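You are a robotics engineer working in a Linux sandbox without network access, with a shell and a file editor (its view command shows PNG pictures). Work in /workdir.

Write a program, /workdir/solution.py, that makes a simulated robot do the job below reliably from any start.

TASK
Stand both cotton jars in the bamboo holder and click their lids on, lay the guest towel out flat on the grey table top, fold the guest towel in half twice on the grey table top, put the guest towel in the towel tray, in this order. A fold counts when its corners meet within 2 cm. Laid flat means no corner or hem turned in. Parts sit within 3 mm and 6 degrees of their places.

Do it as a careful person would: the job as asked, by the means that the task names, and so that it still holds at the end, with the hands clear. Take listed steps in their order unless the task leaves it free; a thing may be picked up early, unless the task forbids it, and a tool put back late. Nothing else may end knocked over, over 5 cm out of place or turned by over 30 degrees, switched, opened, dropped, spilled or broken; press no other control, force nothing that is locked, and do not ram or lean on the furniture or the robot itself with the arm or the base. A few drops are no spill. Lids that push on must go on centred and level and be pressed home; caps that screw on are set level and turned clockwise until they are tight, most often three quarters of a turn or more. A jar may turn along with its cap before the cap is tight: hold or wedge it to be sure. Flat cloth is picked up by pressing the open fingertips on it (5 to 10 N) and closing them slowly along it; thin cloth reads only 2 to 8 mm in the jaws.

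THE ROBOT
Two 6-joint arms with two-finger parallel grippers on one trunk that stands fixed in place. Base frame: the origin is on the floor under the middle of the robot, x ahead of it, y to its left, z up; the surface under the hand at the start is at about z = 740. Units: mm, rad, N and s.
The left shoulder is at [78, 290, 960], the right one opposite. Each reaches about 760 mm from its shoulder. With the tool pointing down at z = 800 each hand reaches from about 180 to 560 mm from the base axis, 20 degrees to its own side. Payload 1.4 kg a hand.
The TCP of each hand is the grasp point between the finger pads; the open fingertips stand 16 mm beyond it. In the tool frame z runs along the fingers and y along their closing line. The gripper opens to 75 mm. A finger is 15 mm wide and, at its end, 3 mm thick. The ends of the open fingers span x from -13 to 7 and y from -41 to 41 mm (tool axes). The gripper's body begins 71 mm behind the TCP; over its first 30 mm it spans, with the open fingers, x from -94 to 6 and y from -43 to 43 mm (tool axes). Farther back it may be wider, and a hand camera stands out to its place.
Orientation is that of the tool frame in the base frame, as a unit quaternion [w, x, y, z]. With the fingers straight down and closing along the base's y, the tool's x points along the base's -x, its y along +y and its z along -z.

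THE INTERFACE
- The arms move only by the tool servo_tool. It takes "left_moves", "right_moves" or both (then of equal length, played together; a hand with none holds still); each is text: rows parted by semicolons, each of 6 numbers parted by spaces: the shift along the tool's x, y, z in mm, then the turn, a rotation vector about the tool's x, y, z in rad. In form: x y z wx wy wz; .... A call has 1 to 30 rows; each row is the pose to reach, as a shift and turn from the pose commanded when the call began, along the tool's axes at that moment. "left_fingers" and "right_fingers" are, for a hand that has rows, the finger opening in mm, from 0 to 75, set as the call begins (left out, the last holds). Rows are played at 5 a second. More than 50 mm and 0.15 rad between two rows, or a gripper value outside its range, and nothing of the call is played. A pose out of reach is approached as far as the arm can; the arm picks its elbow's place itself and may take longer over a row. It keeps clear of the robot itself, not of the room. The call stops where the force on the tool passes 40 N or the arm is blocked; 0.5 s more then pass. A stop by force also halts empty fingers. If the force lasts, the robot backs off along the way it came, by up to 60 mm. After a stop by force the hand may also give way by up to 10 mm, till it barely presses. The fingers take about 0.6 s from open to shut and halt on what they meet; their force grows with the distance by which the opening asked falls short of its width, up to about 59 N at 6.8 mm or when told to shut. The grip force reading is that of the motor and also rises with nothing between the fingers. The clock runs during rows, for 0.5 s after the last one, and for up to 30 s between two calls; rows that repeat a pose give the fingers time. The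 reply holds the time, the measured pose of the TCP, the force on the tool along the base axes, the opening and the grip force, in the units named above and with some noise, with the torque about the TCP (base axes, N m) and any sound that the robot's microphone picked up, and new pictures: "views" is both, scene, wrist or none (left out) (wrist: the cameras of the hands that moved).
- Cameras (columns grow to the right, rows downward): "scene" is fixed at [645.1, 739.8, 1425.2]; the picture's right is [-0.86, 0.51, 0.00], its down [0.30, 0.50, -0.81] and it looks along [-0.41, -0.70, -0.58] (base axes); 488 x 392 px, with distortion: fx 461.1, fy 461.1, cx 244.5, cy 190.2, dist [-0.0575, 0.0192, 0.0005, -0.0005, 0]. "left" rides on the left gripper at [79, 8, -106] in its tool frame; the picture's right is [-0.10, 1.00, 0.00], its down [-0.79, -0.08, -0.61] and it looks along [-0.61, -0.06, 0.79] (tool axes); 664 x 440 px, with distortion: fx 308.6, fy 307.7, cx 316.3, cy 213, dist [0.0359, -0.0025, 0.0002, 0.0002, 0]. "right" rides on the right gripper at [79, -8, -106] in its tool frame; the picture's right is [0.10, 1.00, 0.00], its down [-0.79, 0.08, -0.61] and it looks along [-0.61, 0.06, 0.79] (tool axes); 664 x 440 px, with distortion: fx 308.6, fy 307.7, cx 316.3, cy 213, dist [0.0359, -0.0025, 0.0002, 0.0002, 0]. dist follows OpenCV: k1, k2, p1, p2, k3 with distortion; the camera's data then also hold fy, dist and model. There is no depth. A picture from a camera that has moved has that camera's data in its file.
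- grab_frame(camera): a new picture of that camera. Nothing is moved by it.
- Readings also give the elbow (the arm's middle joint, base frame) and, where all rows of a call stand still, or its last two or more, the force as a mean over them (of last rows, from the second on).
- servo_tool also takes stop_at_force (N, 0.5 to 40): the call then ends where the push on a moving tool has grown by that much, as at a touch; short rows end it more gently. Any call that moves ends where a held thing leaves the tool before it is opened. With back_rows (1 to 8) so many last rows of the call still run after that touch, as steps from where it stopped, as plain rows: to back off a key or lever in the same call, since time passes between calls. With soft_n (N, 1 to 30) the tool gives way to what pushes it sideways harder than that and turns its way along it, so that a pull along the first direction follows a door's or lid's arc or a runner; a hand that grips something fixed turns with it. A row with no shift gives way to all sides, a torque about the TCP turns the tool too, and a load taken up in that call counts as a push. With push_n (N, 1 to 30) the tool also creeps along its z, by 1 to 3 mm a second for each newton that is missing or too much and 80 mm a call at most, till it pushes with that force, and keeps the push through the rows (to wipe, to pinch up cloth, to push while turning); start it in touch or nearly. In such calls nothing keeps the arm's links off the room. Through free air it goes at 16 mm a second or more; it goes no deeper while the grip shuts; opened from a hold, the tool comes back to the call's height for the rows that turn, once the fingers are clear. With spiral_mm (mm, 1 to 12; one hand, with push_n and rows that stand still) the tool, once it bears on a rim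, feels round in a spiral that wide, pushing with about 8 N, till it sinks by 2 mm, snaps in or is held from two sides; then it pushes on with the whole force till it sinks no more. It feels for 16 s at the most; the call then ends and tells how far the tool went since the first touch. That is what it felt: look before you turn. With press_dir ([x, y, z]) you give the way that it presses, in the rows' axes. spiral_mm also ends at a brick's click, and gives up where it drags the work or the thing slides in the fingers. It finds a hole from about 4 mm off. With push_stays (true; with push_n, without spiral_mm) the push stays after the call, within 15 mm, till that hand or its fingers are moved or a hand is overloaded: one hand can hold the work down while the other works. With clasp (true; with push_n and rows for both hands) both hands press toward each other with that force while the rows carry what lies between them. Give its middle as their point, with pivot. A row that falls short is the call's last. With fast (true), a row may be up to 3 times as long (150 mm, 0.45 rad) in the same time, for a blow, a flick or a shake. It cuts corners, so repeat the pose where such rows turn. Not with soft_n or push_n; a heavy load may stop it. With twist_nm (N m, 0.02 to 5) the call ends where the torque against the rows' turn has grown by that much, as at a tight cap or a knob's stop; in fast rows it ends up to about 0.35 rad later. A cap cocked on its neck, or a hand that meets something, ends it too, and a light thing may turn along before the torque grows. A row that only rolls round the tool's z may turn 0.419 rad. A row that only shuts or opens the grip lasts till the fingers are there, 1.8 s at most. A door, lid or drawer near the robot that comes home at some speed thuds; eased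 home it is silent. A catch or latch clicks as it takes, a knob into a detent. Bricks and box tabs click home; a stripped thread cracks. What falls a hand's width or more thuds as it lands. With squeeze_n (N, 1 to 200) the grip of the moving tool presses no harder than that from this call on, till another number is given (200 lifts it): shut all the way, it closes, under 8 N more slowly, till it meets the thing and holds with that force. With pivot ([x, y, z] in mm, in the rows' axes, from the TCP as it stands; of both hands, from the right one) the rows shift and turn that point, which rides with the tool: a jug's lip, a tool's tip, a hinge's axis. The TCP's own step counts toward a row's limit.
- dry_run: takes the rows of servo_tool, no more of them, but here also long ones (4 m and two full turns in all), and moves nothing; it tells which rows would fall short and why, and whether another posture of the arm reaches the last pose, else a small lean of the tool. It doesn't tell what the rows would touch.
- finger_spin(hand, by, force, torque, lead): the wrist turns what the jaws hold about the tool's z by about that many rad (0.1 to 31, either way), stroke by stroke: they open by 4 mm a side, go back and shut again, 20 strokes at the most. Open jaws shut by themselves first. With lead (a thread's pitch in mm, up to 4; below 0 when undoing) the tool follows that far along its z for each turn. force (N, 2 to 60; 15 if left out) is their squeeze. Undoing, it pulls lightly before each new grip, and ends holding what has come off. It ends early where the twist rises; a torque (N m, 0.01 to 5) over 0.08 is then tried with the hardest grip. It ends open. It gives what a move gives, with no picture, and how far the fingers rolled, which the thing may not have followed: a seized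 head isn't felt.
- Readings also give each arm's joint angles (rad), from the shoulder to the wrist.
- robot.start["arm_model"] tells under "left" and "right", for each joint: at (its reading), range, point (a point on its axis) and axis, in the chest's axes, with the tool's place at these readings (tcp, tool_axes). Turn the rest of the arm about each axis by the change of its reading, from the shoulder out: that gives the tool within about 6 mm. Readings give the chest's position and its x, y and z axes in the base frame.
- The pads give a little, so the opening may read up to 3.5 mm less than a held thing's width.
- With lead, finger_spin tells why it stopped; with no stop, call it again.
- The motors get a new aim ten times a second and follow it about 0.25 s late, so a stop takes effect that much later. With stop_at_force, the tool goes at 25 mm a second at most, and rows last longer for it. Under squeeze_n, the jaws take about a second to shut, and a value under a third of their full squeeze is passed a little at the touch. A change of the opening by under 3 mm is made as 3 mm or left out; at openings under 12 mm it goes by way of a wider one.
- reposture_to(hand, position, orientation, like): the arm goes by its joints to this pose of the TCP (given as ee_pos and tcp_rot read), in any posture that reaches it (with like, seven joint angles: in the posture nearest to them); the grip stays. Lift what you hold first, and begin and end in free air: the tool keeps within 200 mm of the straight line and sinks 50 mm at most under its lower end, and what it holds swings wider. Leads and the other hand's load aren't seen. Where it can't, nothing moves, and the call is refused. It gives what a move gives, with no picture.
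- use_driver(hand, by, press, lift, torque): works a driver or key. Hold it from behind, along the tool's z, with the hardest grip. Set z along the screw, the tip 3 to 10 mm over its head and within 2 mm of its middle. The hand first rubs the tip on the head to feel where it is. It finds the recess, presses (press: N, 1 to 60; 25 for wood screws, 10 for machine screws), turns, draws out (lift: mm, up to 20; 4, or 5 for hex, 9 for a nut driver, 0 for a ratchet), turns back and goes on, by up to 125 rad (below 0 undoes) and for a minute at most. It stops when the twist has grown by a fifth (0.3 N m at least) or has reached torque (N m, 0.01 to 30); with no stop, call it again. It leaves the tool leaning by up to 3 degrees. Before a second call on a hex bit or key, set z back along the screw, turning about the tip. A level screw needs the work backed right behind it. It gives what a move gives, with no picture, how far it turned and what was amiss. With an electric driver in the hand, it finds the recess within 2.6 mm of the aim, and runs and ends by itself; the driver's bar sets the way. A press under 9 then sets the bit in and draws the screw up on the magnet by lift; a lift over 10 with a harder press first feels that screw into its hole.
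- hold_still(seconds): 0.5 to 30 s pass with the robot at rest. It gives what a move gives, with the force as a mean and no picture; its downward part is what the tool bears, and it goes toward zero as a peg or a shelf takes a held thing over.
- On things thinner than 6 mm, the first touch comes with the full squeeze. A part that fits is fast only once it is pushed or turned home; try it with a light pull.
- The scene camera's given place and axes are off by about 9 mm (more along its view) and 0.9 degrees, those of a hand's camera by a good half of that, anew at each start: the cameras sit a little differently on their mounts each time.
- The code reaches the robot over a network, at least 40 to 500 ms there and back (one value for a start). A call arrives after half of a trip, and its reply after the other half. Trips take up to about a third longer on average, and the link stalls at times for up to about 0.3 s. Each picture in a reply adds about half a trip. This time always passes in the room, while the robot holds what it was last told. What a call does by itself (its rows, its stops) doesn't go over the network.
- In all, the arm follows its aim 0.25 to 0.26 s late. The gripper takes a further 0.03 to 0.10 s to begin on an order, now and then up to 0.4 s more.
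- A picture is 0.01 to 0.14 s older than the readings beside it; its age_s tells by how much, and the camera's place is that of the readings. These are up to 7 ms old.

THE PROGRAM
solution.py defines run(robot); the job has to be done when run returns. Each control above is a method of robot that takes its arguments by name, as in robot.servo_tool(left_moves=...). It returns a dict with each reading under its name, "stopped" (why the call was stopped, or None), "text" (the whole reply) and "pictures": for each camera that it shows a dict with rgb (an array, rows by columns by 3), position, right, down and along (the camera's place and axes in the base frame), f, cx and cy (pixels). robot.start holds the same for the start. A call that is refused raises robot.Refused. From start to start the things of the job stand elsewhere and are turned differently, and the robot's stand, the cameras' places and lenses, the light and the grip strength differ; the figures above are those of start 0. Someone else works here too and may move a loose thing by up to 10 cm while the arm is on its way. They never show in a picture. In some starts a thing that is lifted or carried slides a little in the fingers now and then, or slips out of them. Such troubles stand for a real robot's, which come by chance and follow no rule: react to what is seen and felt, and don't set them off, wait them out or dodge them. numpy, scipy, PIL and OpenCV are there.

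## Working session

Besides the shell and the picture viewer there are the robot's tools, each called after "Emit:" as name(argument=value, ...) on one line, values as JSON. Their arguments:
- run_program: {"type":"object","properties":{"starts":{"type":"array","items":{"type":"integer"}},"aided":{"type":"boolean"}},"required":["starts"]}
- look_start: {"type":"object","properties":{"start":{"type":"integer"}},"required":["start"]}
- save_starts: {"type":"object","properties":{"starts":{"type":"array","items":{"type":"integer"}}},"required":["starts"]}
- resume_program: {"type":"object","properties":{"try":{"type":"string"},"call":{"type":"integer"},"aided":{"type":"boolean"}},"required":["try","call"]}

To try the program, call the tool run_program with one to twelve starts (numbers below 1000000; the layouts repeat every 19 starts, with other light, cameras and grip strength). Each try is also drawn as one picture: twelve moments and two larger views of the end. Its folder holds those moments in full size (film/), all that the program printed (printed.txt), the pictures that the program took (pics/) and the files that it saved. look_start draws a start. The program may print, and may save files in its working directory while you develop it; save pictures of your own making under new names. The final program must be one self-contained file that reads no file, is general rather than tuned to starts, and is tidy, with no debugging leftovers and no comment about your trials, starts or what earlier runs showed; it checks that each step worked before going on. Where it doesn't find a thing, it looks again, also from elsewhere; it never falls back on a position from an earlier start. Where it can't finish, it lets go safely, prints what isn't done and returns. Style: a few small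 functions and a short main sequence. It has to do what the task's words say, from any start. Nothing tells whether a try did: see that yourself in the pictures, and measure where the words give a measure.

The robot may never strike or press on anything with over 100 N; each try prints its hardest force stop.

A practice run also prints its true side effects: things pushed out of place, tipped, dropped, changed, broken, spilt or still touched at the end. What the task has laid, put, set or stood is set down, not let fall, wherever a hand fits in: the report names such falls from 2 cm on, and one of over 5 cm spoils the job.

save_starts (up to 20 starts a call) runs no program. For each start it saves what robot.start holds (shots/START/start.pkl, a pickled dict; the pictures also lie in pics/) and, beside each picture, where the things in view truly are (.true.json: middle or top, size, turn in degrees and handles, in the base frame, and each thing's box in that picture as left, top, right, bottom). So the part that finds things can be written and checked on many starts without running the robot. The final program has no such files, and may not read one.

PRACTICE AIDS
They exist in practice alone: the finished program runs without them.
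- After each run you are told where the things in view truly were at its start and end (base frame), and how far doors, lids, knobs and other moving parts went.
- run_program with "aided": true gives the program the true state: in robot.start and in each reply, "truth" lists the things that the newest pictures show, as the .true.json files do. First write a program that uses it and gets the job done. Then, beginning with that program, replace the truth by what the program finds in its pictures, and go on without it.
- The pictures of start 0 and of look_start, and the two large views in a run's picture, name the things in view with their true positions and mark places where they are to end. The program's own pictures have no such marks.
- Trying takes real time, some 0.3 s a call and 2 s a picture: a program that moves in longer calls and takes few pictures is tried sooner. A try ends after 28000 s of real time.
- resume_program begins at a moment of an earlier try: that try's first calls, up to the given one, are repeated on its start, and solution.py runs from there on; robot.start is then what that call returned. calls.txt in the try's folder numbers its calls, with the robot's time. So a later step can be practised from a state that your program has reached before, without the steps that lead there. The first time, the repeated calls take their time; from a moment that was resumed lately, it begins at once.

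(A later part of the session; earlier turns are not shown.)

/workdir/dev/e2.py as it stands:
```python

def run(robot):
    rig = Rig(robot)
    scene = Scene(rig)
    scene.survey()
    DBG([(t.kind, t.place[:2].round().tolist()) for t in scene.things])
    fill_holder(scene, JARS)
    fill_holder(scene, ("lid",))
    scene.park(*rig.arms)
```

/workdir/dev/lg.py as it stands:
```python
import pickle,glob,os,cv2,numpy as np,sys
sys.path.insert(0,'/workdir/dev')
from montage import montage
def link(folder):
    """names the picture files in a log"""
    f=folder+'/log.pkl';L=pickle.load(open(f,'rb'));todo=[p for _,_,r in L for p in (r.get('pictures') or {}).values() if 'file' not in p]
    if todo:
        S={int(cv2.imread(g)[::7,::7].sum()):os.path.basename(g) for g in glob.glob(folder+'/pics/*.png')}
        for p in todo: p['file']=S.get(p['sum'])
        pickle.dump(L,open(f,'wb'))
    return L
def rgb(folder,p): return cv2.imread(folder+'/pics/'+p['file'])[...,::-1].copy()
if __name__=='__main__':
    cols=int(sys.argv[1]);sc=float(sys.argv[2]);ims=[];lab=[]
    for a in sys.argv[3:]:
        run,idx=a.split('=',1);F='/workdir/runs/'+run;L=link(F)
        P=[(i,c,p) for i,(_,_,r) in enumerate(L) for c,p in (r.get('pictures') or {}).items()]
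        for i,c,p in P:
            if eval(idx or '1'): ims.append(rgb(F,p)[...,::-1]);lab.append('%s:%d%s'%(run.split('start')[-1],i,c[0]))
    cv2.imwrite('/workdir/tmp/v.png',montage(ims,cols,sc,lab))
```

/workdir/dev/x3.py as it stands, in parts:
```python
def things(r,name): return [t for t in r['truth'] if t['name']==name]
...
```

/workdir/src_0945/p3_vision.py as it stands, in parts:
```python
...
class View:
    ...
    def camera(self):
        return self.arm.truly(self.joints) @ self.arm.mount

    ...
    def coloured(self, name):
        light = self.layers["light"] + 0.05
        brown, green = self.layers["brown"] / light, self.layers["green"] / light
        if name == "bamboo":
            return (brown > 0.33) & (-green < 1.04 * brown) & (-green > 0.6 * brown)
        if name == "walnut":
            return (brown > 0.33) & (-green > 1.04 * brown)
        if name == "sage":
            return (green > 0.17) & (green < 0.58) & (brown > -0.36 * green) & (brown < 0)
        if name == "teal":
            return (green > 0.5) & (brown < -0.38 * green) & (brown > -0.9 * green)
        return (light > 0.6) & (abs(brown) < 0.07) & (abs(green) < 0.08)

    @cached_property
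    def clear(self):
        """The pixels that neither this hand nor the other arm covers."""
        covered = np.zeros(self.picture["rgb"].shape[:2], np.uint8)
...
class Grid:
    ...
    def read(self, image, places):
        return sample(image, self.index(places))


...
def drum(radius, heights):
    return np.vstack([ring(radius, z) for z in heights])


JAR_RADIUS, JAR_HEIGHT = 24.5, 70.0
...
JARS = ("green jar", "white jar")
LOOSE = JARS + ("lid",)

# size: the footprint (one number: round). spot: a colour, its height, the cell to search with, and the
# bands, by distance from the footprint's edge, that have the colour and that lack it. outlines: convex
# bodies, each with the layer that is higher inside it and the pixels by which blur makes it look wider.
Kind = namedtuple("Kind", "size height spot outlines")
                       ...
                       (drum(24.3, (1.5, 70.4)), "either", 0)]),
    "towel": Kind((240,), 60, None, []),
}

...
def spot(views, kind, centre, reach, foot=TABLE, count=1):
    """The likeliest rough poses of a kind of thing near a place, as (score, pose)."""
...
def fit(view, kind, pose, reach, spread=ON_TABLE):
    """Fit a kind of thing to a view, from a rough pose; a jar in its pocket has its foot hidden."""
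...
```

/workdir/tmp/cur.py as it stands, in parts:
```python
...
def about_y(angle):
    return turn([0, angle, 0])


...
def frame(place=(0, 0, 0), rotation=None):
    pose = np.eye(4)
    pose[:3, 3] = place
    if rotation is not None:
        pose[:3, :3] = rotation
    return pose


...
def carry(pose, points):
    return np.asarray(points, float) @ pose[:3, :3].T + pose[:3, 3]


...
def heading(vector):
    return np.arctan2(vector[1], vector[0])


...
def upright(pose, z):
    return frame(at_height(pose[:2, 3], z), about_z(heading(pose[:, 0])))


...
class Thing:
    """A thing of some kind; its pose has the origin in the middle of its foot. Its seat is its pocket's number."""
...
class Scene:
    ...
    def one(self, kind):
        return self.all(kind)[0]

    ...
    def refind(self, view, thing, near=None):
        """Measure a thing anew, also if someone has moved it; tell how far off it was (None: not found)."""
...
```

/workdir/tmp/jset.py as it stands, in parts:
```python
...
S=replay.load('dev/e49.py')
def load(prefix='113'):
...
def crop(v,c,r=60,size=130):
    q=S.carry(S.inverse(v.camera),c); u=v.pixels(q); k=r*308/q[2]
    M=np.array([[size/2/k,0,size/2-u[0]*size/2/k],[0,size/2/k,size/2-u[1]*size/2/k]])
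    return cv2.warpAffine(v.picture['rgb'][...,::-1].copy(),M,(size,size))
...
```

```bash
cd /workdir; cat tmp/jset.py; cat dev/tip.py; cat dev/e52.py; cat dev/build.sh; cat dev/final.py; cat src/p7_main.py
```

```text
import sys,glob,pickle,numpy as np,cv2;sys.path.insert(0,'/workdir/dev')
import replay
from montage import montage
S=replay.load('dev/e49.py')
def load(prefix='113'):
    out=[]
    for d in sorted(glob.glob('/workdir/runs/%s_*'%prefix)):
        try: D=pickle.load(open(d+'/views.pkl','rb')); st=pickle.load(open(d+'/state.pkl','rb'))
        except OSError: continue
        rig=S.Rig.__new__(S.Rig); rig.arms=(S.Arm('left'),S.Arm('right')); sc=S.Scene(rig)
        for a,x in zip(rig.arms,st['arms']): a.errors,a.mount,a.white=x; a.opening=75
        for k,p,s in st['things']: sc.things.append(S.Thing(k,p,s))
        V=[]
        for n,j,o,p,b in D['views']:
            a=rig.arms[n=='right']; a.joints=j; V.append(S.View(a,p,b))
        D.update(views=V,scene=sc,name=d.split('start')[-1]); out.append(D)
    return out
def crop(v,c,r=60,size=130):
    q=S.carry(S.inverse(v.camera),c); u=v.pixels(q); k=r*308/q[2]
    M=np.array([[size/2/k,0,size/2-u[0]*size/2/k],[0,size/2/k,size/2-u[1]*size/2/k]])
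    return cv2.warpAffine(v.picture['rgb'][...,::-1].copy(),M,(size,size))
if __name__=='__main__':
    rows=[]
    for D in load():
        ims=[crop(v,D['true'][0]) for v in D['views']]; ims+=[0*ims[0]]*(7-len(ims)); r=np.hstack(ims); cv2.putText(r,D['name'],(2,12),0,0.45,(0,255,255)); rows.append(r)
    cv2.imwrite('/workdir/tmp/v.png',np.vstack(rows))
def tip(scene, kind, sign, swerve, near=None):
    """dev: let a jar fall over"""
    rig = scene.rig; jar = scene.one(kind)
    for _ in range(3):
        place = free_places(scene, jar.place if near is None else np.array(near, float), 5)[0]
        plan = plan_carry(scene, jar, jar.place, place)
        try: take(scene, plan); break
        except Lost: scene.search(jar)
    arm = plan.arm
    best = None
    for sw, ang in itertools.product((swerve, swerve / 2, 0), (sign * 0.85, -sign * 0.85, 0.75, -0.75)):
        up = upright_at(arm, place + 22 * UP, arm.bearing(place) + sw); tilted = up @ nudge([0, 0, 0, 0, ang, 0])
        if min(arm.slack(up), arm.slack(tilted)) > 0.03 and scene.room(arm, tilted) > 3: best = up, tilted; break
    scene.go({arm: shifted(best[0], 30 * UP)}, step=25); rig.move({arm: [shifted(best[1], 30 * UP), best[1]]}, 15, rest=1)
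    rig.stay([arm], 5, fingers=75)
    rig.move({arm: [shifted(arm.pose, 60 * UP)]})
    arm.held, jar.pose = None, frame(at_height(arm.place, TABLE)); scene.things.append(jar)
    return jar
def true_jar(kind):
    seen = {}
    for _, _, r in LOG.log:
        for t in r.get('truth') or []: seen[t['name']] = t
    A = np.array([seen[n]['centre'][:2] for n in ('bamboo holder', 'towel tray') if n in seen]); B = np.array([SCENE.one(k).place[:2] for k in ('holder', 'tray')])
    t = seen['cotton pad jar' if kind == 'green jar' else 'cotton bud jar']
    if len(A) < 2: return np.array(t['centre']) + np.r_[B[0] - A[0], 0], t
    R = about_z(heading(B[1] - B[0]) - heading(A[1] - A[0]))
    return (np.array(t['centre']) - np.r_[A.mean(0), 0]) @ R.T + np.r_[B.mean(0), 0], t
def tip(scene, kind, sign, swerve, near=None):
    """dev: let a jar fall over"""
    rig = scene.rig; jar = scene.one(kind)
    for _ in range(3):
        place = free_places(scene, jar.place if near is None else np.array(near, float), 5)[0]
        plan = plan_carry(scene, jar, jar.place, place)
        try: take(scene, plan); break
        except Lost: scene.search(jar)
    arm = plan.arm
    best = None
    for sw, ang in itertools.product((swerve, swerve / 2, 0), (sign * 0.85, -sign * 0.85, 0.75, -0.75)):
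        up = upright_at(arm, place + 22 * UP, arm.bearing(place) + sw); tilted = up @ nudge([0, 0, 0, 0, ang, 0])
        if min(arm.slack(up), arm.slack(tilted)) > 0.03 and scene.room(arm, tilted) > 3: best = up, tilted; break
    scene.go({arm: shifted(best[0], 30 * UP)}, step=25); rig.move({arm: [shifted(best[1], 30 * UP), best[1]]}, 15, rest=1)
    rig.stay([arm], 5, fingers=75)
    rig.move({arm: [shifted(arm.pose, 60 * UP)]})
    arm.held, jar.pose = None, frame(at_height(arm.place, TABLE)); scene.things.append(jar)
    return jar
def true_jar(kind):
    seen = {}
    for _, _, r in LOG.log:
        for t in r.get('truth') or []: seen[t['name']] = t
    A = np.array([seen[n]['centre'][:2] for n in ('bamboo holder', 'towel tray') if n in seen]); B = np.array([SCENE.one(k).place[:2] for k in ('holder', 'tray')])
    t = seen['cotton pad jar' if kind == 'green jar' else 'cotton bud jar']
    if len(A) < 2: return np.array(t['centre']) + np.r_[B[0] - A[0], 0], t
    R = about_z(heading(B[1] - B[0]) - heading(A[1] - A[0]))
    return (np.array(t['centre']) - np.r_[A.mean(0), 0]) @ R.T + np.r_[B.mean(0), 0], t
def run(robot):
    scene = Scene(Rig(robot)); scene.survey(); kind, sign, swerve = variant(VARIANTS)
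    jar = tip(scene, kind, sign, swerve); views = []
    arms = sorted(scene.rig.arms, key=lambda arm: arm.distance(jar.place))
    for sw in (0, 0.7, -0.7): views += scene.view_of(arms[0], jar.place + 35 * UP, 360, sw)
    c, t = true_jar(kind); print(c, t)
    for k in range(4):
        p = c + at_height(130 * toward(k * np.pi / 2 + arms[0].bearing(c)), 0)
        views += scene.view_of(arms[0], p, 280)
    pickle.dump(dict(kind=kind, guess=jar.place, true=true_jar(kind), views=[(v.arm.name, v.joints, v.opening, v.picture, v.beside) for v in views]), open('views.pkl', 'wb'))
VARIANTS = [('white jar', 1, 0), ('white jar', -1, 0), ('green jar', 1, 1.2), ('white jar', 1, 1.3), ('white jar', -1, -1.3), ('green jar', -1, 0),
            ('white jar', 1, -0.7), ('white jar', -1, 0.7), ('green jar', 1, -0.6), ('white jar', 1, 0.4), ('white jar', -1, 1.5), ('green jar', -1, -1.3)]
#!/bin/bash
# usage: build.sh main.py [resume folder] [calls]
cd /workdir; cat src/p[1-6]_*.py $1 dev/logwrap.py > solution.py
if [ -n "$2" ]; then python3 -c "import sys;sys.path.insert(0,'dev');import lg;lg.link('/workdir/runs/$2')"; echo "RESUME = ('/workdir/runs/$2', $3)" >> solution.py; fi
python3 -c "import solution"
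"""strip the dev hooks: src/p1..p7 -> solution.py"""
import ast,glob,re
src=''.join(open(f).read() for f in sorted(glob.glob('/workdir/src/p[1-7]_*.py')))
for a,b in (("; LIMIT()",""),(" and ENOUGH()",""),(" or ALWAYS and spread < 27",""),("SEEN_CORNER(view, corner, height, tips); ","")):
    assert src.count(a)==1,a; src=src.replace(a,b)
HOOKS={'DBG','SHOW','VARY'}
hook=lambda n: isinstance(n,ast.Expr) and isinstance(n.value,ast.Call) and getattr(n.value.func,'id','') in HOOKS
drop=set()
for n in ast.walk(ast.parse(src)):
    if hook(n) or isinstance(n,ast.If) and not n.orelse and all(hook(m) for m in n.body):
        drop|=set(range(n.lineno,n.end_lineno+1))
src=''.join(l for k,l in enumerate(src.splitlines(True),1) if k not in drop)
open('/workdir/solution.py','w').write(src)


# ---------------------------------------------------------------- the job

def let_go_safely(scene):
    """Set down whatever the hands still hold."""
    for arm in scene.rig.arms:
        if arm.held:
            plan = Plan(0, Thing(arm.held.kind, arm.pose @ arm.held.pose), arm, np.arccos(-arm.pose[2, 2]))
            put_aside(scene, plan, free_places(scene, arm.place, 40))
    hands_off(scene)


def attempt(scene, what, step, *details):
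    """Do a step and tell whether it worked; if it can't be done, let go safely and say so."""
    try:
        step(scene, *details)
        return True
    except Exception as trouble:
        print("Not done: %s (%s)." % (what, trouble if isinstance(trouble, Failed) else repr(trouble)))
        with suppress(Exception):
            let_go_safely(scene)
        return False


def run(robot):
    scene = Scene(Rig(robot))
    if not attempt(scene, "all of the job", Scene.survey):
        return
    homes = {thing: thing.pose for thing in scene.all("tray", "holder")}
    done = (attempt(scene, "the jars, their lids and the towel", fill_holder, JARS)
            and attempt(scene, "the lids and the towel", fill_holder, ("lid",))
            and attempt(scene, "the towel", do_towel))
    for thing, home in homes.items():
        done &= attempt(scene, "putting the %s back" % thing.kind, put_back, thing, home)
    if attempt(scene, "taking the hands clear", Scene.park, *scene.rig.arms) and done:
        print("The job is done.")
```

```bash
cd /workdir; cp final_0945.py solution.py; diff -rq src src_0945; cat src/p1_geometry.py; cat src/p2_motion.py; sed -n 1,100p src/p4_scene.py
```

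```text
"""Stand two cotton jars in their holder and lid them; flatten, fold and put away a guest towel.

The arms' readings are centimetres and degrees off, so the program first looks round with the hand
cameras and fits the arms' errors together with the places of the things. All poses after that are
true ones: 4 x 4 matrices in the base frame, in millimetres.
"""
import copy
import itertools
from collections import namedtuple
from contextlib import suppress
from functools import cached_property
from operator import itemgetter

import cv2
import numpy as np
from scipy.ndimage import gaussian_filter1d, map_coordinates, maximum_filter1d
from scipy.spatial.transform import Rotation

TABLE = 740.0
UP = np.array([0.0, 0.0, 1.0])
by_first = itemgetter(0)


class Failed(Exception):
    """A step could not be done."""


# ---------------------------------------------------------------- geometry

def turn(vector):
    return cv2.Rodrigues(np.asarray(vector, float))[0]


def turn_of(rotation):
    sine = (rotation - rotation.T)[[2, 0, 1], [1, 2, 0]] / 2
    if np.trace(rotation) < 0:
        return Rotation.from_matrix(rotation).as_rotvec()
    return sine / np.sinc(np.arctan2(length(sine), (np.trace(rotation) - 1) / 2) / np.pi)


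def about_y(angle):
    return turn([0, angle, 0])


def about_z(angle):
    return turn([0, 0, angle])


def frame(place=(0, 0, 0), rotation=None):
    pose = np.eye(4)
    pose[:3, 3] = place
    if rotation is not None:
        pose[:3, :3] = rotation
    return pose


def nudge(twist):
    return frame(twist[:3], turn(twist[3:]))


def twist_of(pose):
    return np.r_[pose[:3, 3], turn_of(pose[:3, :3])]


def inverse(pose):
    return frame(-pose[:3, 3] @ pose[:3, :3], pose[:3, :3].T)


def carry(pose, points):
    return np.asarray(points, float) @ pose[:3, :3].T + pose[:3, 3]


def shifted(pose, shift):
    return frame(shift) @ pose


def raised(pose, z):
    return shifted(pose, UP * max(0, z - pose[2, 3]))


def between(first, last, share):
    swing = turn(share * turn_of(first[:3, :3].T @ last[:3, :3]))
    return frame(first[:3, 3] + share * (last[:3, 3] - first[:3, 3]), first[:3, :3] @ swing)


def length(vector):
    return np.sqrt(np.einsum("...i,...i", vector, vector))


def unit(vector):
    return vector / (length(vector)[..., None] + 1e-12)


def heading(vector):
    return np.arctan2(vector[1], vector[0])


def toward(angle):
    return np.array([np.cos(angle), np.sin(angle)])


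def left_of(vector):
    return np.stack([-vector[..., 1], vector[..., 0]], -1)


def at_height(place, z):
    return np.array([place[0], place[1], z])


def upright(pose, z):
    return frame(at_height(pose[:2, 3], z), about_z(heading(pose[:, 0])))


def off_segment(points, first, last):
    share = np.clip((points - first) @ (last - first) / (length(last - first) ** 2 + 1e-9), 0, 1)
    return length(points - first - share[..., None] * (last - first))


# ---------------------------------------------------------------- the arms' geometry

DOWN = np.diag([-1.0, 1.0, -1.0])
LOWEST = np.array([-2.583, -1.536, 0.5, -1.536, 0.035, -2.059])
HIGHEST = np.array([3.019, 2.059, 3.054, 1.536, 3.107, 2.059])
UPPER_ARM, FOREARM, WRIST_DROP = 264.0, np.array([245.0, 0, 60]), 74.0
WRIST_TO_TCP = np.array([44.0, 0, 166.3])
# The arm's errors: six joint offsets, the shift and lean of its foot, the give of four joints.
USUAL_ERRORS = np.r_[np.zeros(10), -0.012, 0, 1e-3, 1.8e-3, 5.5e-3, 0.03]
ERROR_SPREAD = np.r_[0.02, 0.02, 0.02, 0.06, 0.04, 0.06, 12, 7, 6, 0.004, 0.008, 0.002, 5e-4, 1e-3, 2e-3, 0.016]
STIFFNESS = np.array([420.0, 420.0, 280.0, 24.0, 24.0, 24.0])
CAMERA_MOUNT = {"left": frame([79.5, 7.9, -105.7], turn([-0.496, -0.548, 1.602])),
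                "right": frame([79.5, -7.9, -105.7], turn([-0.533, -0.484, 1.416]))}


def aimed(bearing, tilt=0.0, spin=0.0):
    """The tool pointing down, leaned out along a bearing by tilt and rolled about its axis by spin."""
    return about_z(bearing) @ about_y(-tilt) @ about_z(spin) @ DOWN


class Arm:
    """One arm: its chain of joints, its fitted errors and its camera's mount."""

    def __init__(self, name):
        self.name = name
        self.side = 1.0 if name == "left" else -1.0
        self.foot = np.array([60.0, 300.0 * self.side, 960.0])
        self.errors = USUAL_ERRORS.copy()
        self.mount = CAMERA_MOUNT[name]
        self.white = self.reading = self.joints = self.opening = self.force = self.held = self.order = None
        self.calls = 0

    def chain(self, joints):
        """The tool's pose and the places of shoulder, elbow and the two wrist joints, as built."""
        rotation = about_z(-self.side * joints[0])
        places = [self.foot + rotation[:, 0] * 20]
        links = (UP * UPPER_ARM, FOREARM, -UP * WRIST_DROP)
        for angle, link in zip(joints[1:4] - [0, np.pi / 2, np.pi / 2], links):
            rotation = rotation @ about_y(angle)
            places.append(places[-1] + rotation @ link)
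        rotation = rotation @ turn([self.side * (joints[4] - np.pi / 2), 0, 0])
        rotation = rotation @ about_z(self.side * joints[5]) @ DOWN
        return frame(places[-1] + rotation @ WRIST_TO_TCP, rotation), np.array(places)

    def solve(self, pose):
        """The joint angles of a pose as built; one out of reach gives a straight elbow."""
        wrist = carry(pose, -WRIST_TO_TCP) - self.foot
        bearing = heading(wrist)
        m = about_z(-bearing) @ pose[:3, :3] @ DOWN
        pitch, sway = np.arctan2(m[0, 2], m[2, 2]), np.arcsin(np.clip(-m[1, 2], -1, 1))
        out = length(wrist[:2]) - 20 + WRIST_DROP * np.sin(pitch)
        up = wrist[2] + WRIST_DROP * np.cos(pitch)
        fore = length(FOREARM)
        bend = np.arccos(np.clip((out**2 + up**2 - UPPER_ARM**2 - fore**2) / (2 * UPPER_ARM * fore), -1, 1))
        shoulder = np.arctan2(out, up) - np.arctan2(fore * np.sin(bend), UPPER_ARM + fore * np.cos(bend))
        elbow = bend + np.arctan2(FOREARM[2], FOREARM[0])
        return np.array([-self.side * bearing, shoulder, elbow, pitch + np.pi - shoulder - elbow,
                         np.pi / 2 + self.side * sway, self.side * np.arctan2(m[1, 0], m[1, 1])])

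    def load(self, joints):
        """The torque of the arm's own weight on its second to fifth joint, in N m."""
        tool, places = self.chain(joints)
        middles = np.vstack([(places[:3] + places[1:]) / 2, places[3] + tool[:3, :3] @ [5, 0, 57]])
        weights = np.array([12.8, 9.8, 4.4, 11.3]) / 1000
        moments = np.array([weights[k:] @ (middles[k:, :2] - places[k, :2]) for k in range(4)])
        out = toward(-self.side * joints[0])
        return np.r_[moments[:3] @ out, self.side * np.cos(joints[1:4].sum()) * moments[3] @ left_of(out)]

    def truly(self, joints, errors=None, load=None):
        """Where the tool truly is when the motors read these angles."""
        errors = self.errors if errors is None else errors
        give = np.r_[0, errors[12:] * (self.load(joints) if load is None else load), 0]
        stand = frame(self.foot) @ nudge(errors[6:12]) @ frame(-self.foot)
        return stand @ self.chain(joints + errors[:6] + give)[0]

    def to_joints(self, pose):
        """The motor angles that put the tool truly at a pose."""
        stand = frame(self.foot) @ nudge(self.errors[6:12]) @ frame(-self.foot)
        joints = self.solve(inverse(stand) @ pose) - self.errors[:6]
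        return joints - np.r_[0, self.errors[12:] * self.load(joints), 0]

    def slack(self, pose):
        """How far, in rad, the joints stay from their ends, and the elbow from straight; below zero: out of reach."""
        joints = self.to_joints(pose)
        return min(((joints - LOWEST) * [1, 1, 0.5, 1, 1, 1]).min(), (HIGHEST - joints).min())

    def eased(self, pose):
        """A pose, leaned outward as far as it takes to keep the elbow bent: a straight arm reads false forces."""
        axis = at_height(-left_of(toward(self.bearing(pose[:3, 3]))), 0)
        poses = (frame(pose[:3, 3], turn(angle * axis) @ pose[:3, :3]) for angle in np.arange(0, 0.6, 0.03))
        return next((one for one in poses if self.to_joints(one)[2] > LOWEST[2] + 0.06), pose)

    def pressing(self, pose, force):
        """The pose to aim at so that the soft joints push straight down with a force, the tool resting at a pose."""
        joints = self.to_joints(pose)
        levers = self.chain(joints)[0][2, 3] - np.array([self.chain(joints + step)[0][2, 3] for step in np.eye(6) / 1000])
        return self.truly(joints + force * levers / STIFFNESS)

    def swing(self, first, last):
        """Poses from one to another with the joints turning evenly, no lower than a straight line."""
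        start, end = self.to_joints(first), self.to_joints(last)
        count = rows_between(first, last, ROW_SHIFT)
        path = [self.truly(start + (end - start) * (k + 1) / count) for k in range(count)]
        heights = np.linspace(first[2, 3], last[2, 3], count + 1)[1:]
        return [raised(pose, z) for pose, z in zip(path[:-1], heights)] + [last]

    def bearing(self, place):
        return heading(np.asarray(place)[:2] - self.foot[:2])

    def distance(self, place):
        return length(np.asarray(place)[:2] - self.foot[:2])

    def polar(self, inward, distance, z, tilt=0.0, spin=0.0):
        """A pose by its bearing toward the robot's middle and its distance from the arm's foot."""
        bearing = -self.side * inward
        place = at_height(self.foot[:2] + distance * toward(bearing), z)
        return frame(place, aimed(bearing, tilt, -self.side * spin))

    def body(self, pose=None):
        """Points along the arm and its hand, at a pose or as they stand."""
        tool, places = self.chain(self.joints if pose is None else self.to_joints(pose))
        line = np.vstack([places, carry(tool, [[-44, 0, -100], [0, 0, -30], [0, 0, -100], [79, 0, -106]])])
        return np.linspace(line[:-1], line[1:], 6).reshape(-1, 3)

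    @property
    def pose(self):
        return self.truly(self.joints)

    @property
    def place(self):
        return self.pose[:3, 3]

    @property
    def aim(self):
        """The pose that the arm was last told to take."""
        return self.truly(self.solve(self.order))

    def built(self, pose):
        """What the arm reads when it truly is at a pose."""
        return self.chain(self.to_joints(pose))[0]


# ---------------------------------------------------------------- moving

ROW_SHIFT, ROW_TURN = 45.0, 0.13


def rows_between(first, last, step):
    shift = length(last[:3, 3] - first[:3, 3])
    swing = length(turn_of(first[:3, :3].T @ last[:3, :3]))
    return int(np.ceil(max(1, shift / step, swing / ROW_TURN)))


class Rig:
    """The robot, commanded in true poses."""

    def __init__(self, robot):
        self.robot, self.heard, self.stopped = robot, "", False
        self.arms = (Arm("left"), Arm("right"))
        self.note(robot.start)
        for arm in self.arms:
            arm.order = arm.reading

    def other(self, arm):
        return self.arms[arm is self.arms[0]]

    def note(self, reply):
        self.reply = reply
        self.heard += str(reply.get("heard", ""))
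        for arm in self.arms:
            w, x, y, z = reply[arm.name + "_tcp_rot"]
            arm.reading = frame(reply[arm.name + "_ee_pos"], Rotation.from_quat([x, y, z, w]).as_matrix())
            arm.joints = arm.solve(arm.reading)
            arm.opening = reply[arm.name + "_opening"]
            arm.force = np.array(reply[arm.name + "_ft_force"])

    def send(self, rows, fingers=None, touching=False, **options):
        """Play {arm: [pose from the last order, ...]} in one call; tell whether it stopped early."""
        for arm, poses in rows.items():
            options[arm.name + "_moves"] = "; ".join(" ".join("%.4f" % v for v in twist_of(p)) for p in poses)
            if fingers is not None:
                options[arm.name + "_fingers"] = fingers
        self.note(self.robot.servo_tool(**options))
        self.stopped = bool(self.reply["stopped"]) or any("out of reach" in key for key in self.reply)
        for arm, poses in rows.items():
            # The standing order is not told: after a stop or a push it is the reading, and near it in free air.
            arm.calls = 1 if self.stopped or "push_n" in options else min(arm.calls + 1, 6)
            arm.order = between(arm.reading, arm.order @ poses[-1], 1 if touching and arm.calls > 1 else 1 - 1 / arm.calls)
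        return self.stopped

    def play(self, steps, views=None, **options):
        """Play {arm: [pose, ...]}, a row for each pose."""
        count = len(next(iter(steps.values())))
        for begin in range(0, count, 30):
            if views and begin + 30 >= count:
                options["views"] = views
            if self.send({arm: [inverse(arm.order) @ arm.built(pose) for pose in poses[begin:begin + 30]]
                          for arm, poses in steps.items()}, **options):
                break
        return self.stopped

    def move(self, ways, step=ROW_SHIFT, rest=0, **options):
        """Move in straight lines through {arm: [pose, ...]}, both arms in time, and rest so many rows."""
        steps = {arm: [arm.aim] for arm in ways}
        for index in range(max(len(way) for way in ways.values())):
            goals = {arm: arm.eased(way[min(index, len(way) - 1)]) for arm, way in ways.items()}
            count = max(rows_between(steps[arm][-1], goal, step) for arm, goal in goals.items())
            for arm, goal in goals.items():
                steps[arm] += [between(steps[arm][-1], goal, (k + 1) / count) for k in range(count)]
        return self.play({arm: poses[1:] + poses[-1:] * rest for arm, poses in steps.items()}, **options)

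    def stay(self, arms, rows, **options):
        return self.send({arm: [np.eye(4)] * rows for arm in arms}, **options)

    def press(self, arm, force):
        """Push straight down from where the tool rests, slowly up to a force, and ease off again."""
        shares = np.r_[np.linspace(0.1, 1, 10), 1, 1, 0.7, 0.4, 0.15, 0]
        return self.play({arm: [arm.pressing(arm.pose, force * share) for share in shares]})

    def views(self, *arms):
        """Pictures from some hands, once they have come to rest."""
        for _ in range(4):
            before = [arm.place for arm in arms]
            self.stay(arms, 1, views="wrist")
            if max(length(arm.place - place) for arm, place in zip(arms, before)) < 2.5:
                break
        return [View(arm, self.reply["pictures"][arm.name], self.other(arm).body()) for arm in arms]


# ---------------------------------------------------------------- the things on the table

class Thing:
    """A thing of some kind; its pose has the origin in the middle of its foot. Its seat is its pocket's number."""

    def __init__(self, kind, pose, seat=None):
        self.kind, self.pose, self.seat = kind, pose, seat

    @property
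    def place(self):
        return self.pose[:3, 3]

    @property
    def body(self):
        return carry(self.pose, drum(JAR_RADIUS + 2, (0, KINDS[self.kind].height)))


Sighting = namedtuple("Sighting", "arm joints thing fit")
SIGHTING_NOISE = np.array([0.4, 0.4, 0.4, 0.0015, 0.0015, 0.0015])


def adjust(arms, sightings, rounds=8):
    """Fit the arms' errors and the things' places to all sightings; tell each sighting's misfit."""
    things = list(dict.fromkeys(s.thing for s in sightings))
    postures = {id(s.joints): (s.arm, s.joints, s.arm.load(s.joints)) for s in sightings}
    whiten = np.array([np.linalg.inv(np.linalg.cholesky(np.eye(6) + s.fit.gain * SIGHTING_NOISE**2 @ s.fit.gain.T))
                       for s in sightings])
    count = len(USUAL_ERRORS)
    scale = np.r_[ERROR_SPREAD, 100, 100, 1]
    columns = np.array([np.r_[count * arms.index(s.arm) + np.arange(count),
                              2 * count + 3 * things.index(s.thing) + np.arange(3)] for s in sightings])

    def slide(step):
        return nudge([step[0], step[1], 0, 0, 0, step[2]])

    def misfits(change):
        cameras = {key: inverse(arm.truly(joints, arm.errors + change[:count], load) @ arm.mount)
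                   for key, (arm, joints, load) in postures.items()}
        moved = slide(change[count:])
        twists = [twist_of(inverse(s.fit.seen) @ cameras[id(s.joints)] @ s.thing.pose @ moved) for s in sightings]
        raw = [s.fit.gain @ twist - s.fit.offset for s, twist in zip(sightings, twists)]
        return np.einsum("nij,nj->ni", whiten, raw)

    for _ in range(rounds):
        misfit = misfits(0 * scale)
        slopes = np.stack([(misfits(1e-4 * change) - misfit) / 1e-4 for change in np.diag(scale)], -1)
        weight = 1 / np.hypot(1, length(misfit) / max(4, 2 * np.median(length(misfit))))
        design = np.zeros((len(sightings), 6, 2 * count + 3 * len(things)))
        np.put_along_axis(design, columns[:, None].repeat(6, 1), slopes * weight[:, None, None], 2)
        design = design.reshape(-1, design.shape[2])
        drift = np.r_[np.ravel([(arm.errors - USUAL_ERRORS) / ERROR_SPREAD for arm in arms]), [0] * 3 * len(things)]
        step = -np.linalg.solve(design.T @ design + np.eye(len(drift)),
                                design.T @ (misfit * weight[:, None]).ravel() + drift)
        for arm, change in zip(arms, step[:2 * count].reshape(2, -1)):
            arm.errors = arm.errors + change * ERROR_SPREAD
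        for thing, change in zip(things, step[2 * count:].reshape(-1, 3)):
            thing.pose = thing.pose @ slide(change * scale[count:] * [1, 1, len(KINDS[thing.kind].size) - 1])
    return length(misfits(0 * scale))


def convincing(found, shown=0.6, matched=0.6):
    return found is not None and found.shown >= shown and found.matched >= matched


def first_sightings(views, kind):
    """Sightings of a thing that there is one of, each view on its own, before the arms are fitted."""
    finds = []
    for view in views:
        score, pose = spot([view], kind, view.arm.foot, 800)[0]
        found = fit(view, kind, pose, 10, ROUGHLY) if score > 0.45 else None
        if convincing(found):
            finds.append((view, pose, found))
    if not finds:
        return []
    middle = min((pose for _, pose, _ in finds), key=lambda p: sum(length(p - q)[:2].sum() for _, q, _ in finds))
    thing, sightings = Thing(kind, middle), []
    for view, pose, found in finds:
        if pose[:3, 0] @ middle[:3, 0] < 0:
            found = fit(view, kind, pose @ frame(rotation=about_z(np.pi)), 10, ROUGHLY)
        if found and length(pose[:2, 3] - middle[:2, 3]) < 130 and abs(pose[:3, 0] @ middle[:3, 0]) > 0.9:
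            sightings.append(Sighting(view.arm, view.joints, thing, found))
    return sightings


# Where the hands look from at first: degrees inward, distance, height, degrees of tilt and of spin.
SURVEY = [(-70, 200, 985, -5, 0), (-30, 190, 975, -10, 0), (-15, 330, 1120, 35, 100), (0, 190, 975, -10, 0),
          (10, 330, 990, 5, 0), (15, 300, 920, 10, 35), (25, 330, 1120, 35, -100), (38, 330, 1000, 5, 0),
          (48, 210, 975, -10, 0)]
NEEDED = {"table": 1, "holder": 1, "tray": 1, "lid": 2, "green jar": 1, "white jar": 1}
PLATFORM, PLATFORM_HALF = np.array([50, 0, 828]), np.array([118, 437, 33])
PLATFORM_POINTS = PLATFORM + PLATFORM_HALF * list(itertools.product(np.linspace(-1, 1, 17), np.linspace(-1, 1, 60), (-1, 1)))


def hand_points(opening):
    """Points on the fingers, the gripper's body and the camera, in the tool's frame."""
    finger = np.vstack([FINGER, [[-20, 45, -12], [6, 62, -72], [-45, 55, -72]]]) - [0, (75 - opening) / 2, 0]
    finger = np.vstack([finger, (finger + np.roll(finger, 1, 0)) / 2])
    body = np.array(list(itertools.product((-94, -60, -27, 6), (-43, 0, 43), (-71, -105, -150))))
```

```bash
cd /workdir; cat dev/logwrap.py; cat dev/replay.py; ls runs | tail -30
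```

```text
# ---------------------------------------------------------------- DEV ONLY
import pickle, time, traceback, os, glob
np.set_printoptions(precision=1, suppress=True, linewidth=200)
def _load(folder):
    L = pickle.load(open(folder + '/log.pkl', 'rb'))
    return L
def _pics(folder, r):
    r = dict(r)
    if r.get('pictures'):
        r['pictures'] = {k: dict(v, rgb=cv2.imread('%s/pics/%s' % (folder, v['file']))[..., ::-1].copy()) for k, v in r['pictures'].items()}
    return r
class Logged:
    def __init__(s, robot, folder=None, upto=0):
        s.robot = robot; s.log = []; s.n = 0; s.folder = folder; s.old = _load(folder)[:upto + 1] if folder else []
        s.Refused = robot.Refused if robot else ValueError; s.t0 = time.time()
        s.start = _pics(folder, s.old[0][2]) if folder else robot.start
        s.keep('start', {}, s.start)
    def keep(s, name, k, r):
        r = dict(r); s.last = r
        if r.get('pictures'):
            if len(s.log) < len(s.old): r['pictures'] = s.old[len(s.log)][2]['pictures']
            else:
                r['pictures'] = {c: dict({a: b for a, b in p.items() if a != 'rgb'}, sum=int(p['rgb'][::7, ::7].sum())) for c, p in r['pictures'].items()}
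        s.log.append((name, k, r))
    def __getattr__(s, name):
        def call(**k):
            if len(s.log) < len(s.old): r = _pics(s.folder, s.old[len(s.log)][2])
            elif s.robot is None: raise KeyboardInterrupt
            else: r = getattr(s.robot, name)(**k)
            s.keep(name, k, r); return r
        return call
    def save(s): pickle.dump(s.log, open('log.pkl', 'wb'))
_run = run
def run(robot):
    global LOG
    LOG = Logged(robot, *RESUME)
    try: _run(LOG)
    except Exception as e: open('err.txt', 'w').write(traceback.format_exc()); print(repr(e)[:100], [f.name for f in traceback.extract_tb(e.__traceback__)][2:8])
    finally: LOG.save(); 'SCENE' in globals() and save_state(); print('calls', len(LOG.log), 'clock', LOG.last.get('clock'), 'real %.0f' % (time.time() - LOG.t0))
RESUME = ()
def DBG(*a):
    with open('dbg.txt', 'a') as f: print('[%d]' % (len(LOG.log) - 1), *['%.1f' % x if isinstance(x, float) else x for x in a], file=f)
def NEWS():
    r = LOG.last
    return {k: r[k] for k in r if k not in LOG.start and k not in ('truth',) and 'mean force' not in k and 'joints allow' not in k and 'so far' not in k} or ''
def true_towel():
    """the towel's own corners, in the program's frame"""
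    seen = dict(SEEN)
    for _, _, r in LOG.log:
        for t in r.get('truth') or []: seen[t['name']] = t
    if 'guest towel' not in seen or 'towel tray' not in seen or 'bamboo holder' not in seen: return None
    A = np.array([seen[n]['centre'][:2] for n in ('bamboo holder', 'towel tray')]); B = np.array([SCENE.one(k).place[:2] for k in ('holder', 'tray')])
    R = about_z(heading(B[1] - B[0]) - heading(A[1] - A[0]))
    return (np.array(seen['guest towel']['own_corners']) - np.r_[A.mean(0), 0]) @ R.T + np.r_[B.mean(0), 0], seen['guest towel']['lies_open']
def TRUE(*arms):
    t = true_towel()
    if t is None: return ''
    return ' '.join([str(t[0].round().astype(int).tolist()).replace(' ', ''), str(t[1])] + ['%s%s' % (a.name[0], str(fingertips(a.pose).round().astype(int).tolist()).replace(' ', '')) for a in arms])
def SHOW(views, cloth):
    g = cloth.grid; tot = 0; w = 1e-6
    for v in views:
        im = []
        for c in range(3):
            x, s = v.from_above(v.picture['rgb'][..., c] / v.arm.white[c], g, TABLE + 2); im.append(x)
        tot = tot + np.dstack(im) * s[..., None] ** 8; w = w + s[..., None] ** 8
    im = np.ascontiguousarray(np.clip(tot / w * 210, 0, 255).astype(np.uint8)[..., ::-1])
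    for p, h in zip(cloth.outline, cloth.hidden): im[tuple(g.index(p).round().astype(int).clip(0, len(im) - 1)[::-1])] = (255, 0, 255) if h else (0, 0, 0)
    im = np.ascontiguousarray(im.swapaxes(0, 1)[::-1, ::-1])
    px = lambda p: (len(im) - 1 - g.index(p)[::-1]).round().astype(int).tolist()
    for c in cloth.corners:
        cv2.line(im, px(c.place), px(c.place + 45 * c.inward), (0, 255, 255), 1); cv2.putText(im, '%.1f' % c.flaw, px(c.place - 25 * c.inward), 0, 0.4, (0, 0, 0))
    t = true_towel()
    if t:
        for k, p in enumerate(t[0]): cv2.circle(im, px(p), 2, (0, 0, 255), -1); cv2.putText(im, str(k), px(p + 6), 0, 0.4, (0, 0, 255))
    cv2.imwrite('top_%03d.png' % (len(LOG.log) - 1), im)
    DBG('seen', len(views), 'views', TRUE())
def variant(table):
    for k in range(1000):
        try: os.mkdir('/workdir/tmp/queue/%d' % k)
        except FileExistsError: continue
        print('variant', k, table[k % len(table)]); DBG('variant', table[k % len(table)]); return table[k % len(table)]
def restore(run):
    """scene as at the end of a logged run, from its saved state"""
    global SCENE
    st = pickle.load(open('/workdir/runs/%s/state.pkl' % run, 'rb'))
    rig = Rig(LOG); SCENE = Scene(rig)
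    for a, d in zip(rig.arms, st['arms']): a.errors, a.mount, a.white = d
    for k, p, s in st['things']: t = Thing(k, p); t.seat = s; SCENE.things.append(t)
    global SEEN; SEEN = st['truth']
    return rig, SCENE
SEEN = {}
def save_state(path='state.pkl'):
    seen = dict(SEEN)
    for _, _, r in LOG.log:
        for t in r.get('truth') or []: seen[t['name']] = t
    pickle.dump(dict(arms=[(a.errors, a.mount, a.white) for a in SCENE.rig.arms], things=[(t.kind, t.pose, t.seat) for t in SCENE.things], truth=seen), open(path, 'wb'))
def SNAP(tag, *arms):
    r = LOG.grab_frame(camera='scene')
    p = r['pictures']['scene']
    cv2.imwrite('snap_%03d_%s.png' % (len(LOG.log) - 1, tag), p['rgb'][..., ::-1])
    DBG(tag, TRUE(*arms))
def REL(away=None):
    t = true_towel()
    if t is None: return ''
    T = t[0]; o = T[np.argmin(T[:, 2])]
    d = lambda a, b: int(round(length((T[a] - T[b])[:2])))
    return 'REL %s short %d %d long %d %d diag %d %d open %.2f' % (str([[int(round(v)) for v in (p - [o[0], o[1], 740])] for p in T]).replace(' ', ''), d(0, 1), d(2, 3), d(1, 2), d(0, 3), d(0, 2), d(1, 3), t[1])
def HANG():
    t = true_towel()
    if t is None: return ''
    T = t[0]; top = np.argsort(-T[:, 2])[:2]
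    return 'lengths %s' % [int(length(T[k] - T[k ^ 1])) for k in sorted(top, key=lambda k: -T[k, 1])]
class TimeUp(Failed): pass
BUDGET, AGAIN = globals().get('BUDGET', 1e9), globals().get('AGAIN_', 0)
def LIMIT():
    if time.time() - LOG.t0 > BUDGET: raise TimeUp
def ENOUGH():
    DBG('SUCCESS'); return time.time() - LOG.t0 > AGAIN
def snap(tag, arm):
    if not SNAPS: return
    r = LOG.grab_frame(camera=arm.name)
    cv2.imwrite('snap_%03d_%s.png' % (len(LOG.log), tag), r['pictures'][arm.name]['rgb'][..., ::-1])
SNAPS = True
def view_from(scene, place, direction, distance=250):
    best = None
    for arm in scene.rig.arms:
        for swerve in np.radians(np.arange(-105, 106, 15)):
            pose = scene.viewpoint(arm, place, distance, swerve)
            if pose is not None:
                off = unit((pose @ arm.mount)[:3, 3] - place)
                score = off @ unit(at_height(direction, 1.6))
                if best is None or score > best[0]: best = score, arm, pose, off
    if best is None: return None
    _, arm, pose, off = best
    scene.park(scene.rig.other(arm))
    v = scene.look({arm: pose}, room=60, fingers=75)[0]
    DBG('CLOSE', arm.name, 'place', place, 'dir', 100 * direction, 'off', 100 * off, 'cam', twist_of(v.camera).round(5).tolist(), TRUE())
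    return v
def CLOSE(corner):
    DBG('CORNER', corner.place.round(1).tolist(), corner.axes.round(3).tolist())
    view_from(SCENE, at_height(corner.place + [25, 25] @ corner.axes, TABLE + 12), np.array([1e-3, 0]), 255)
    view_from(SCENE, at_height(corner.place + [140, 70] @ corner.axes, TABLE + 12), np.array([1e-3, 0]), 290)
ALWAYS = False
def SEEN_CORNER(view, corner, height, tips):
    t = true_towel()
    rec = dict(call=len(LOG.log) - 1, arm=view.arm.name, cam=view.camera, place=corner.place, axes=corner.axes, height=height, tips=tips, true=t and t[0])
    with open('corners.pkl', 'ab') as f: pickle.dump(rec, f)

_init = Scene.__init__
def _scene_init(self, rig):
    global SCENE
    _init(self, rig); SCENE = self
Scene.__init__ = _scene_init
VARYING = globals().get('VARYING', False)
def pick(name, table):
    os.makedirs('/workdir/tmp/queue/' + name, exist_ok=True)
    for k in range(1000):
        try: os.mkdir('/workdir/tmp/queue/%s/%d' % (name, k))
        except FileExistsError: continue
        DBG('variant', name, *table[k % len(table)]); return table[k % len(table)]
def VARY(name):
    global SECOND, DRAG_STEP
    if not VARYING: return
    if name == 'F2':
        bite, squeeze, high = pick(name, [(24, 22, 0), (29, 59, 0), (24, 59, 1), (29, 22, 1), (24, 59, 0), (29, 22, 0), (24, 22, 1), (29, 59, 1)])
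        BITES[2] = (bite, 7.5, [42, 29, 17, 0] if bite == 24 else [47, 33, 20, 0], 0.46, 7, squeeze, 11)
        SECOND = SECOND._replace(stages=SECOND.stages[:2] + [[(24, 60), (-4, 24)] if high else [(34, 50), (-4, 24)]])
    else:
        bite, squeeze, DRAG_STEP = pick(name, [(35, 22, 12), (44, 59, 12), (35, 59, 22), (44, 22, 22), (44, 59, 22), (35, 59, 12), (44, 22, 12), (35, 22, 22)])
        BITES[4] = (bite, 13, [56, 43, 31, 22, 0] if bite == 35 else [64, 50, 37, 25, 0], 0.66, 8, squeeze, 14)
ALWAYS = globals().get("ALWAYS_", False)
"""Offline replay of a logged run with the present source; hooks by monkeypatching."""
import sys,os;sys.path.insert(0,'/workdir/dev');sys.path.insert(0,'/workdir')
import lg
def load(main='dev/e2.py'):
    import glob,types
    src=''.join(open(f).read() for f in sorted(glob.glob('/workdir/src/p[1-6]_*.py')))+open('/workdir/'+main).read()+open('/workdir/dev/logwrap.py').read()
    open('/workdir/tmp/cur.py','w').write(src)
    sys.path.insert(0,'/workdir/tmp');import cur
    return cur
def replay(S,run,upto=10**6):
    F='/workdir/runs/'+run;lg.link(F)
    S.LOG=S.Logged(None,F,upto)
    try:S._run(S.LOG)
    except KeyboardInterrupt:pass
111_start142
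111_start144
111_start145
111_start146
111_start149
112_start152
112_start153
112_start154
112_start155
112_start157
112_start159
112_start160
112_start162
112_start164
112_start166
112_start167
112_start170
113_start131
113_start133
113_start135
113_start137
113_start138
113_start139
113_start140
113_start142
113_start143
113_start144
113_start145
113_start146
st140
```

```bash
cd /workdir; python3 - <<'E'
import re
p='src/p3_vision.py'; s=open(p).read()
s=s.replace('''LOOSE = JARS + ("lid",)
''','''LOOSE = JARS + ("lid",)
# A jar on its side is a kind of its own, with the mouth toward x; this is the jar's usual frame in that one.
ON_SIDE = frame([-JAR_HEIGHT / 2, 0, JAR_RADIUS], about_y(np.pi / 2))
''')
s=s.replace('''    "towel": Kind((240,), 60, None, []),
''','''    "fallen green jar": Kind((70, 49), 49, ("sage", 30, 2.5, (-25, -4), (12, 20)),
                             [(carry(ON_SIDE, drum(24.3, (1, 70.4))), "tint", -0.14)]),
    "fallen white jar": Kind((70, 49), 49, ("glow", 30, 2.5, (-25, -6), (8, 18)),
                             [(carry(ON_SIDE, drum(24.3, (1, 70.4))), "either", 0)]),
    "towel": Kind((240,), 60, None, []),
''')
s=s.replace('''        if name == "teal":
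            return (green > 0.5) & (brown < -0.38 * green) & (brown > -0.9 * green)
''','''        if name == "teal":
            return (green > 0.5) & (brown < -0.38 * green) & (brown > -0.9 * green)
        if name == "glow":
            grey = self.coloured("grey").astype(np.float32)
            around = cv2.blur(light * grey, (91, 91)) / (cv2.blur(grey, (91, 91)) + 1e-3)
            return (light > 1.05 * around) & (abs(brown) < 0.15) & (abs(green) < 0.15)
''')
open(p,'w').write(s)
E
cat > tmp/t120.py <<'E'
import sys;sys.path.insert(0,'/workdir/tmp')
from jset import *
rows=[]
for D in load():
    sc=D['scene']; kind='fallen '+D['kind']; V=D['views'][:3]; c=D['true'][0]
    jar=sc.one(D['kind']); sc.things.remove(jar)
    fp=[sc.refind(v,S.Thing(D['kind'],S.frame(D['guess']))) for v in V] if 0 else ''
    F=S.spot(V,kind,D['guess'],300,count=3)
    print(D['name'],D['kind'],'turn',D['true'][1].get('turn'),[('%.2f'%s,(p[:2,3]-c[:2]).round().tolist(),int(np.degrees(S.heading(p[:,0])))) for s,p in F])
    pose=F[0][1]; out=[]
    for v in D['views']:
        f=S.fit(v,kind,pose,8)
        if f is None: out.append('-'); continue
        p=S.upright(v.camera@f.seen,740); out.append('%.2f/%.2f %s %d'%(f.shown,f.matched,(p[:2,3]-c[:2]).round().astype(int).tolist(),np.degrees(S.heading(p[:,0]))))
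    print('    ',' | '.join(out))
    ims=[]
    for v in D['views']:
        a=crop(v,c); w=S.copy.copy(v); w.picture=dict(v.picture,rgb=np.dstack([v.coloured('glow' if 'white' in kind else 'sage')*255]*3).astype(np.uint8)); ims+=[a] if len(ims)>=6 else [a,crop(w,c)]
    ims+=[0*ims[0]]*(10-len(ims)); rows.append(np.hstack(ims))
cv2.imwrite('/workdir/tmp/v.png',np.vstack(rows))
E
python3 tmp/t120.py
```

```text
131 white jar turn None [('0.93', [4.0, -1.0], 154), ('0.60', [-136.0, -191.0], 107), ('0.43', [21.0, -89.0], 87)]
     1.00/0.84 [0, 1] 154 | 1.00/0.81 [-1, 2] 155 | 1.00/0.85 [0, 0] 155 | - | 0.78/0.78 [0, 1] 154 | 1.00/0.86 [0, 2] 155 | 0.49/0.75 [-1, 1] 155
133 green jar turn None [('0.99', [1.0, 1.0], 6), ('0.30', [43.0, 14.0], 20), ('0.28', [-127.0, -9.0], 53)]
     1.00/0.78 [1, 2] 7 | 1.00/0.87 [1, 3] 7 | 1.00/0.85 [0, 2] 7 | - | 0.78/0.86 [1, 0] 7 | 1.00/0.74 [-1, 3] 7 | 0.56/0.87 [-1, 4] 7
135 white jar turn None [('0.98', [-4.0, 5.0], 87), ('0.55', [56.0, -320.0], 113), ('0.52', [304.0, -85.0], 167)]
     1.00/0.82 [0, 0] 82 | 1.00/0.89 [0, 1] 82 | 1.00/0.89 [0, -1] 82 | - | 0.81/0.78 [-1, -1] 82 | 1.00/0.97 [-2, 0] 82 | 0.50/0.82 [-2, 2] 82
137 white jar turn None [('0.99', [1.0, -6.0], 140), ('0.65', [106.0, 152.0], 87), ('0.48', [241.0, -93.0], 26)]
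     1.00/0.85 [0, -2] 145 | 1.00/1.00 [-1, -3] 145 | 0.92/0.76 [1, 0] 146 | - | 1.00/0.71 [0, -1] 146 | 1.00/0.79 [-1, 1] 146 | 0.64/1.00 [-2, 0] 146
138 white jar turn None [('0.99', [-4.0, -1.0], 140), ('0.79', [-31.0, -248.0], 80), ('0.52', [171.0, -233.0], 113)]
     1.00/0.88 [-2, 0] 142 | 1.00/0.66 [-1, 1] 142 | 1.00/0.88 [0, 1] 142 | - | 0.85/0.66 [-1, 0] 142 | 1.00/0.88 [-1, 1] 142 | 0.51/0.79 [-2, 1] 143
139 white jar turn None [('0.97', [7.0, 0.0], 20), ('0.55', [272.0, 160.0], 87), ('0.37', [-36.0, 68.0], 33)]
     1.00/0.89 [0, -1] 18 | 1.00/0.86 [1, -1] 17 | 1.00/0.91 [0, 2] 18 | - | 0.91/0.92 [0, 0] 17 | 1.00/0.91 [-2, 0] 17 | 0.62/1.00 [-3, -1] 18
140 white jar turn None [('0.99', [1.0, 5.0], 26), ('0.46', [-141.0, 195.0], 107), ('0.44', [-224.0, 175.0], 13)]
     1.00/0.79 [0, 1] 23 | 1.00/0.84 [0, 1] 22 | 1.00/0.90 [-1, 2] 23 | - | 0.83/0.92 [-3, 1] 22 | 1.00/0.86 [-2, 2] 22 | 0.66/0.99 [-4, 0] 22
142 green jar turn None [('0.98', [2.0, 0.0], 26), ('0.28', [-40.0, -12.0], 13), ('0.28', [45.0, 13.0], 13)]
     1.00/0.70 [1, -1] 23 | 1.00/0.76 [1, -1] 24 | 1.00/0.50 [1, -2] 24 | - | 1.00/0.75 [1, -5] 24 | 1.00/0.84 [2, -2] 24 | 0.71/0.79 [0, 0] 24
143 white jar turn None [('0.93', [-2.0, 5.0], 53), ('0.55', [-54.0, -215.0], 87), ('0.50', [-202.0, 60.0], 87)]
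     1.00/0.89 [-1, 0] 51 | 1.00/0.93 [-1, 0] 51 | 1.00/0.92 [-3, -2] 51 | - | 0.60/0.78 [-2, -1] 51 | 1.00/0.84 [-3, -1] 51 | 0.36/1.00 [-4, -1] 51
144 green jar turn None [('0.99', [3.0, -1.0], 147), ('0.28', [-30.0, 29.0], 127), ('0.28', [283.0, -61.0], 167)]
     1.00/0.57 [0, 1] 144 | 1.00/0.52 [1, 2] 144 | 1.00/0.59 [-2, -1] 143 | - | 0.67/0.82 [-1, -1] 145 | 0.74/0.73 [2, 0] 145 | -
145 green jar turn None [('0.96', [1.0, 0.0], 160), ('0.28', [-66.0, -122.0], 100), ('0.25', [-41.0, 13.0], 160)]
     1.00/0.65 [1, 2] 160 | 1.00/0.52 [-3, 5] 161 | 1.00/0.75 [2, 2] 160 | - | 1.00/0.91 [2, 0] 160 | 1.00/0.77 [0, 1] 161 | 0.50/0.76 [-2, 0] 160
146 white jar turn None [('0.98', [-4.0, 5.0], 53), ('0.75', [-64.0, -155.0], 87), ('0.70', [-67.0, -285.0], 80)]
     1.00/0.83 [-3, 1] 51 | 1.00/0.84 [-2, 2] 52 | 1.00/0.97 [-1, 1] 51 | - | 0.66/0.76 [-3, 0] 51 | 1.00/0.79 [-1, 2] 52 | 0.37/0.92 [-3, 1] 51
```

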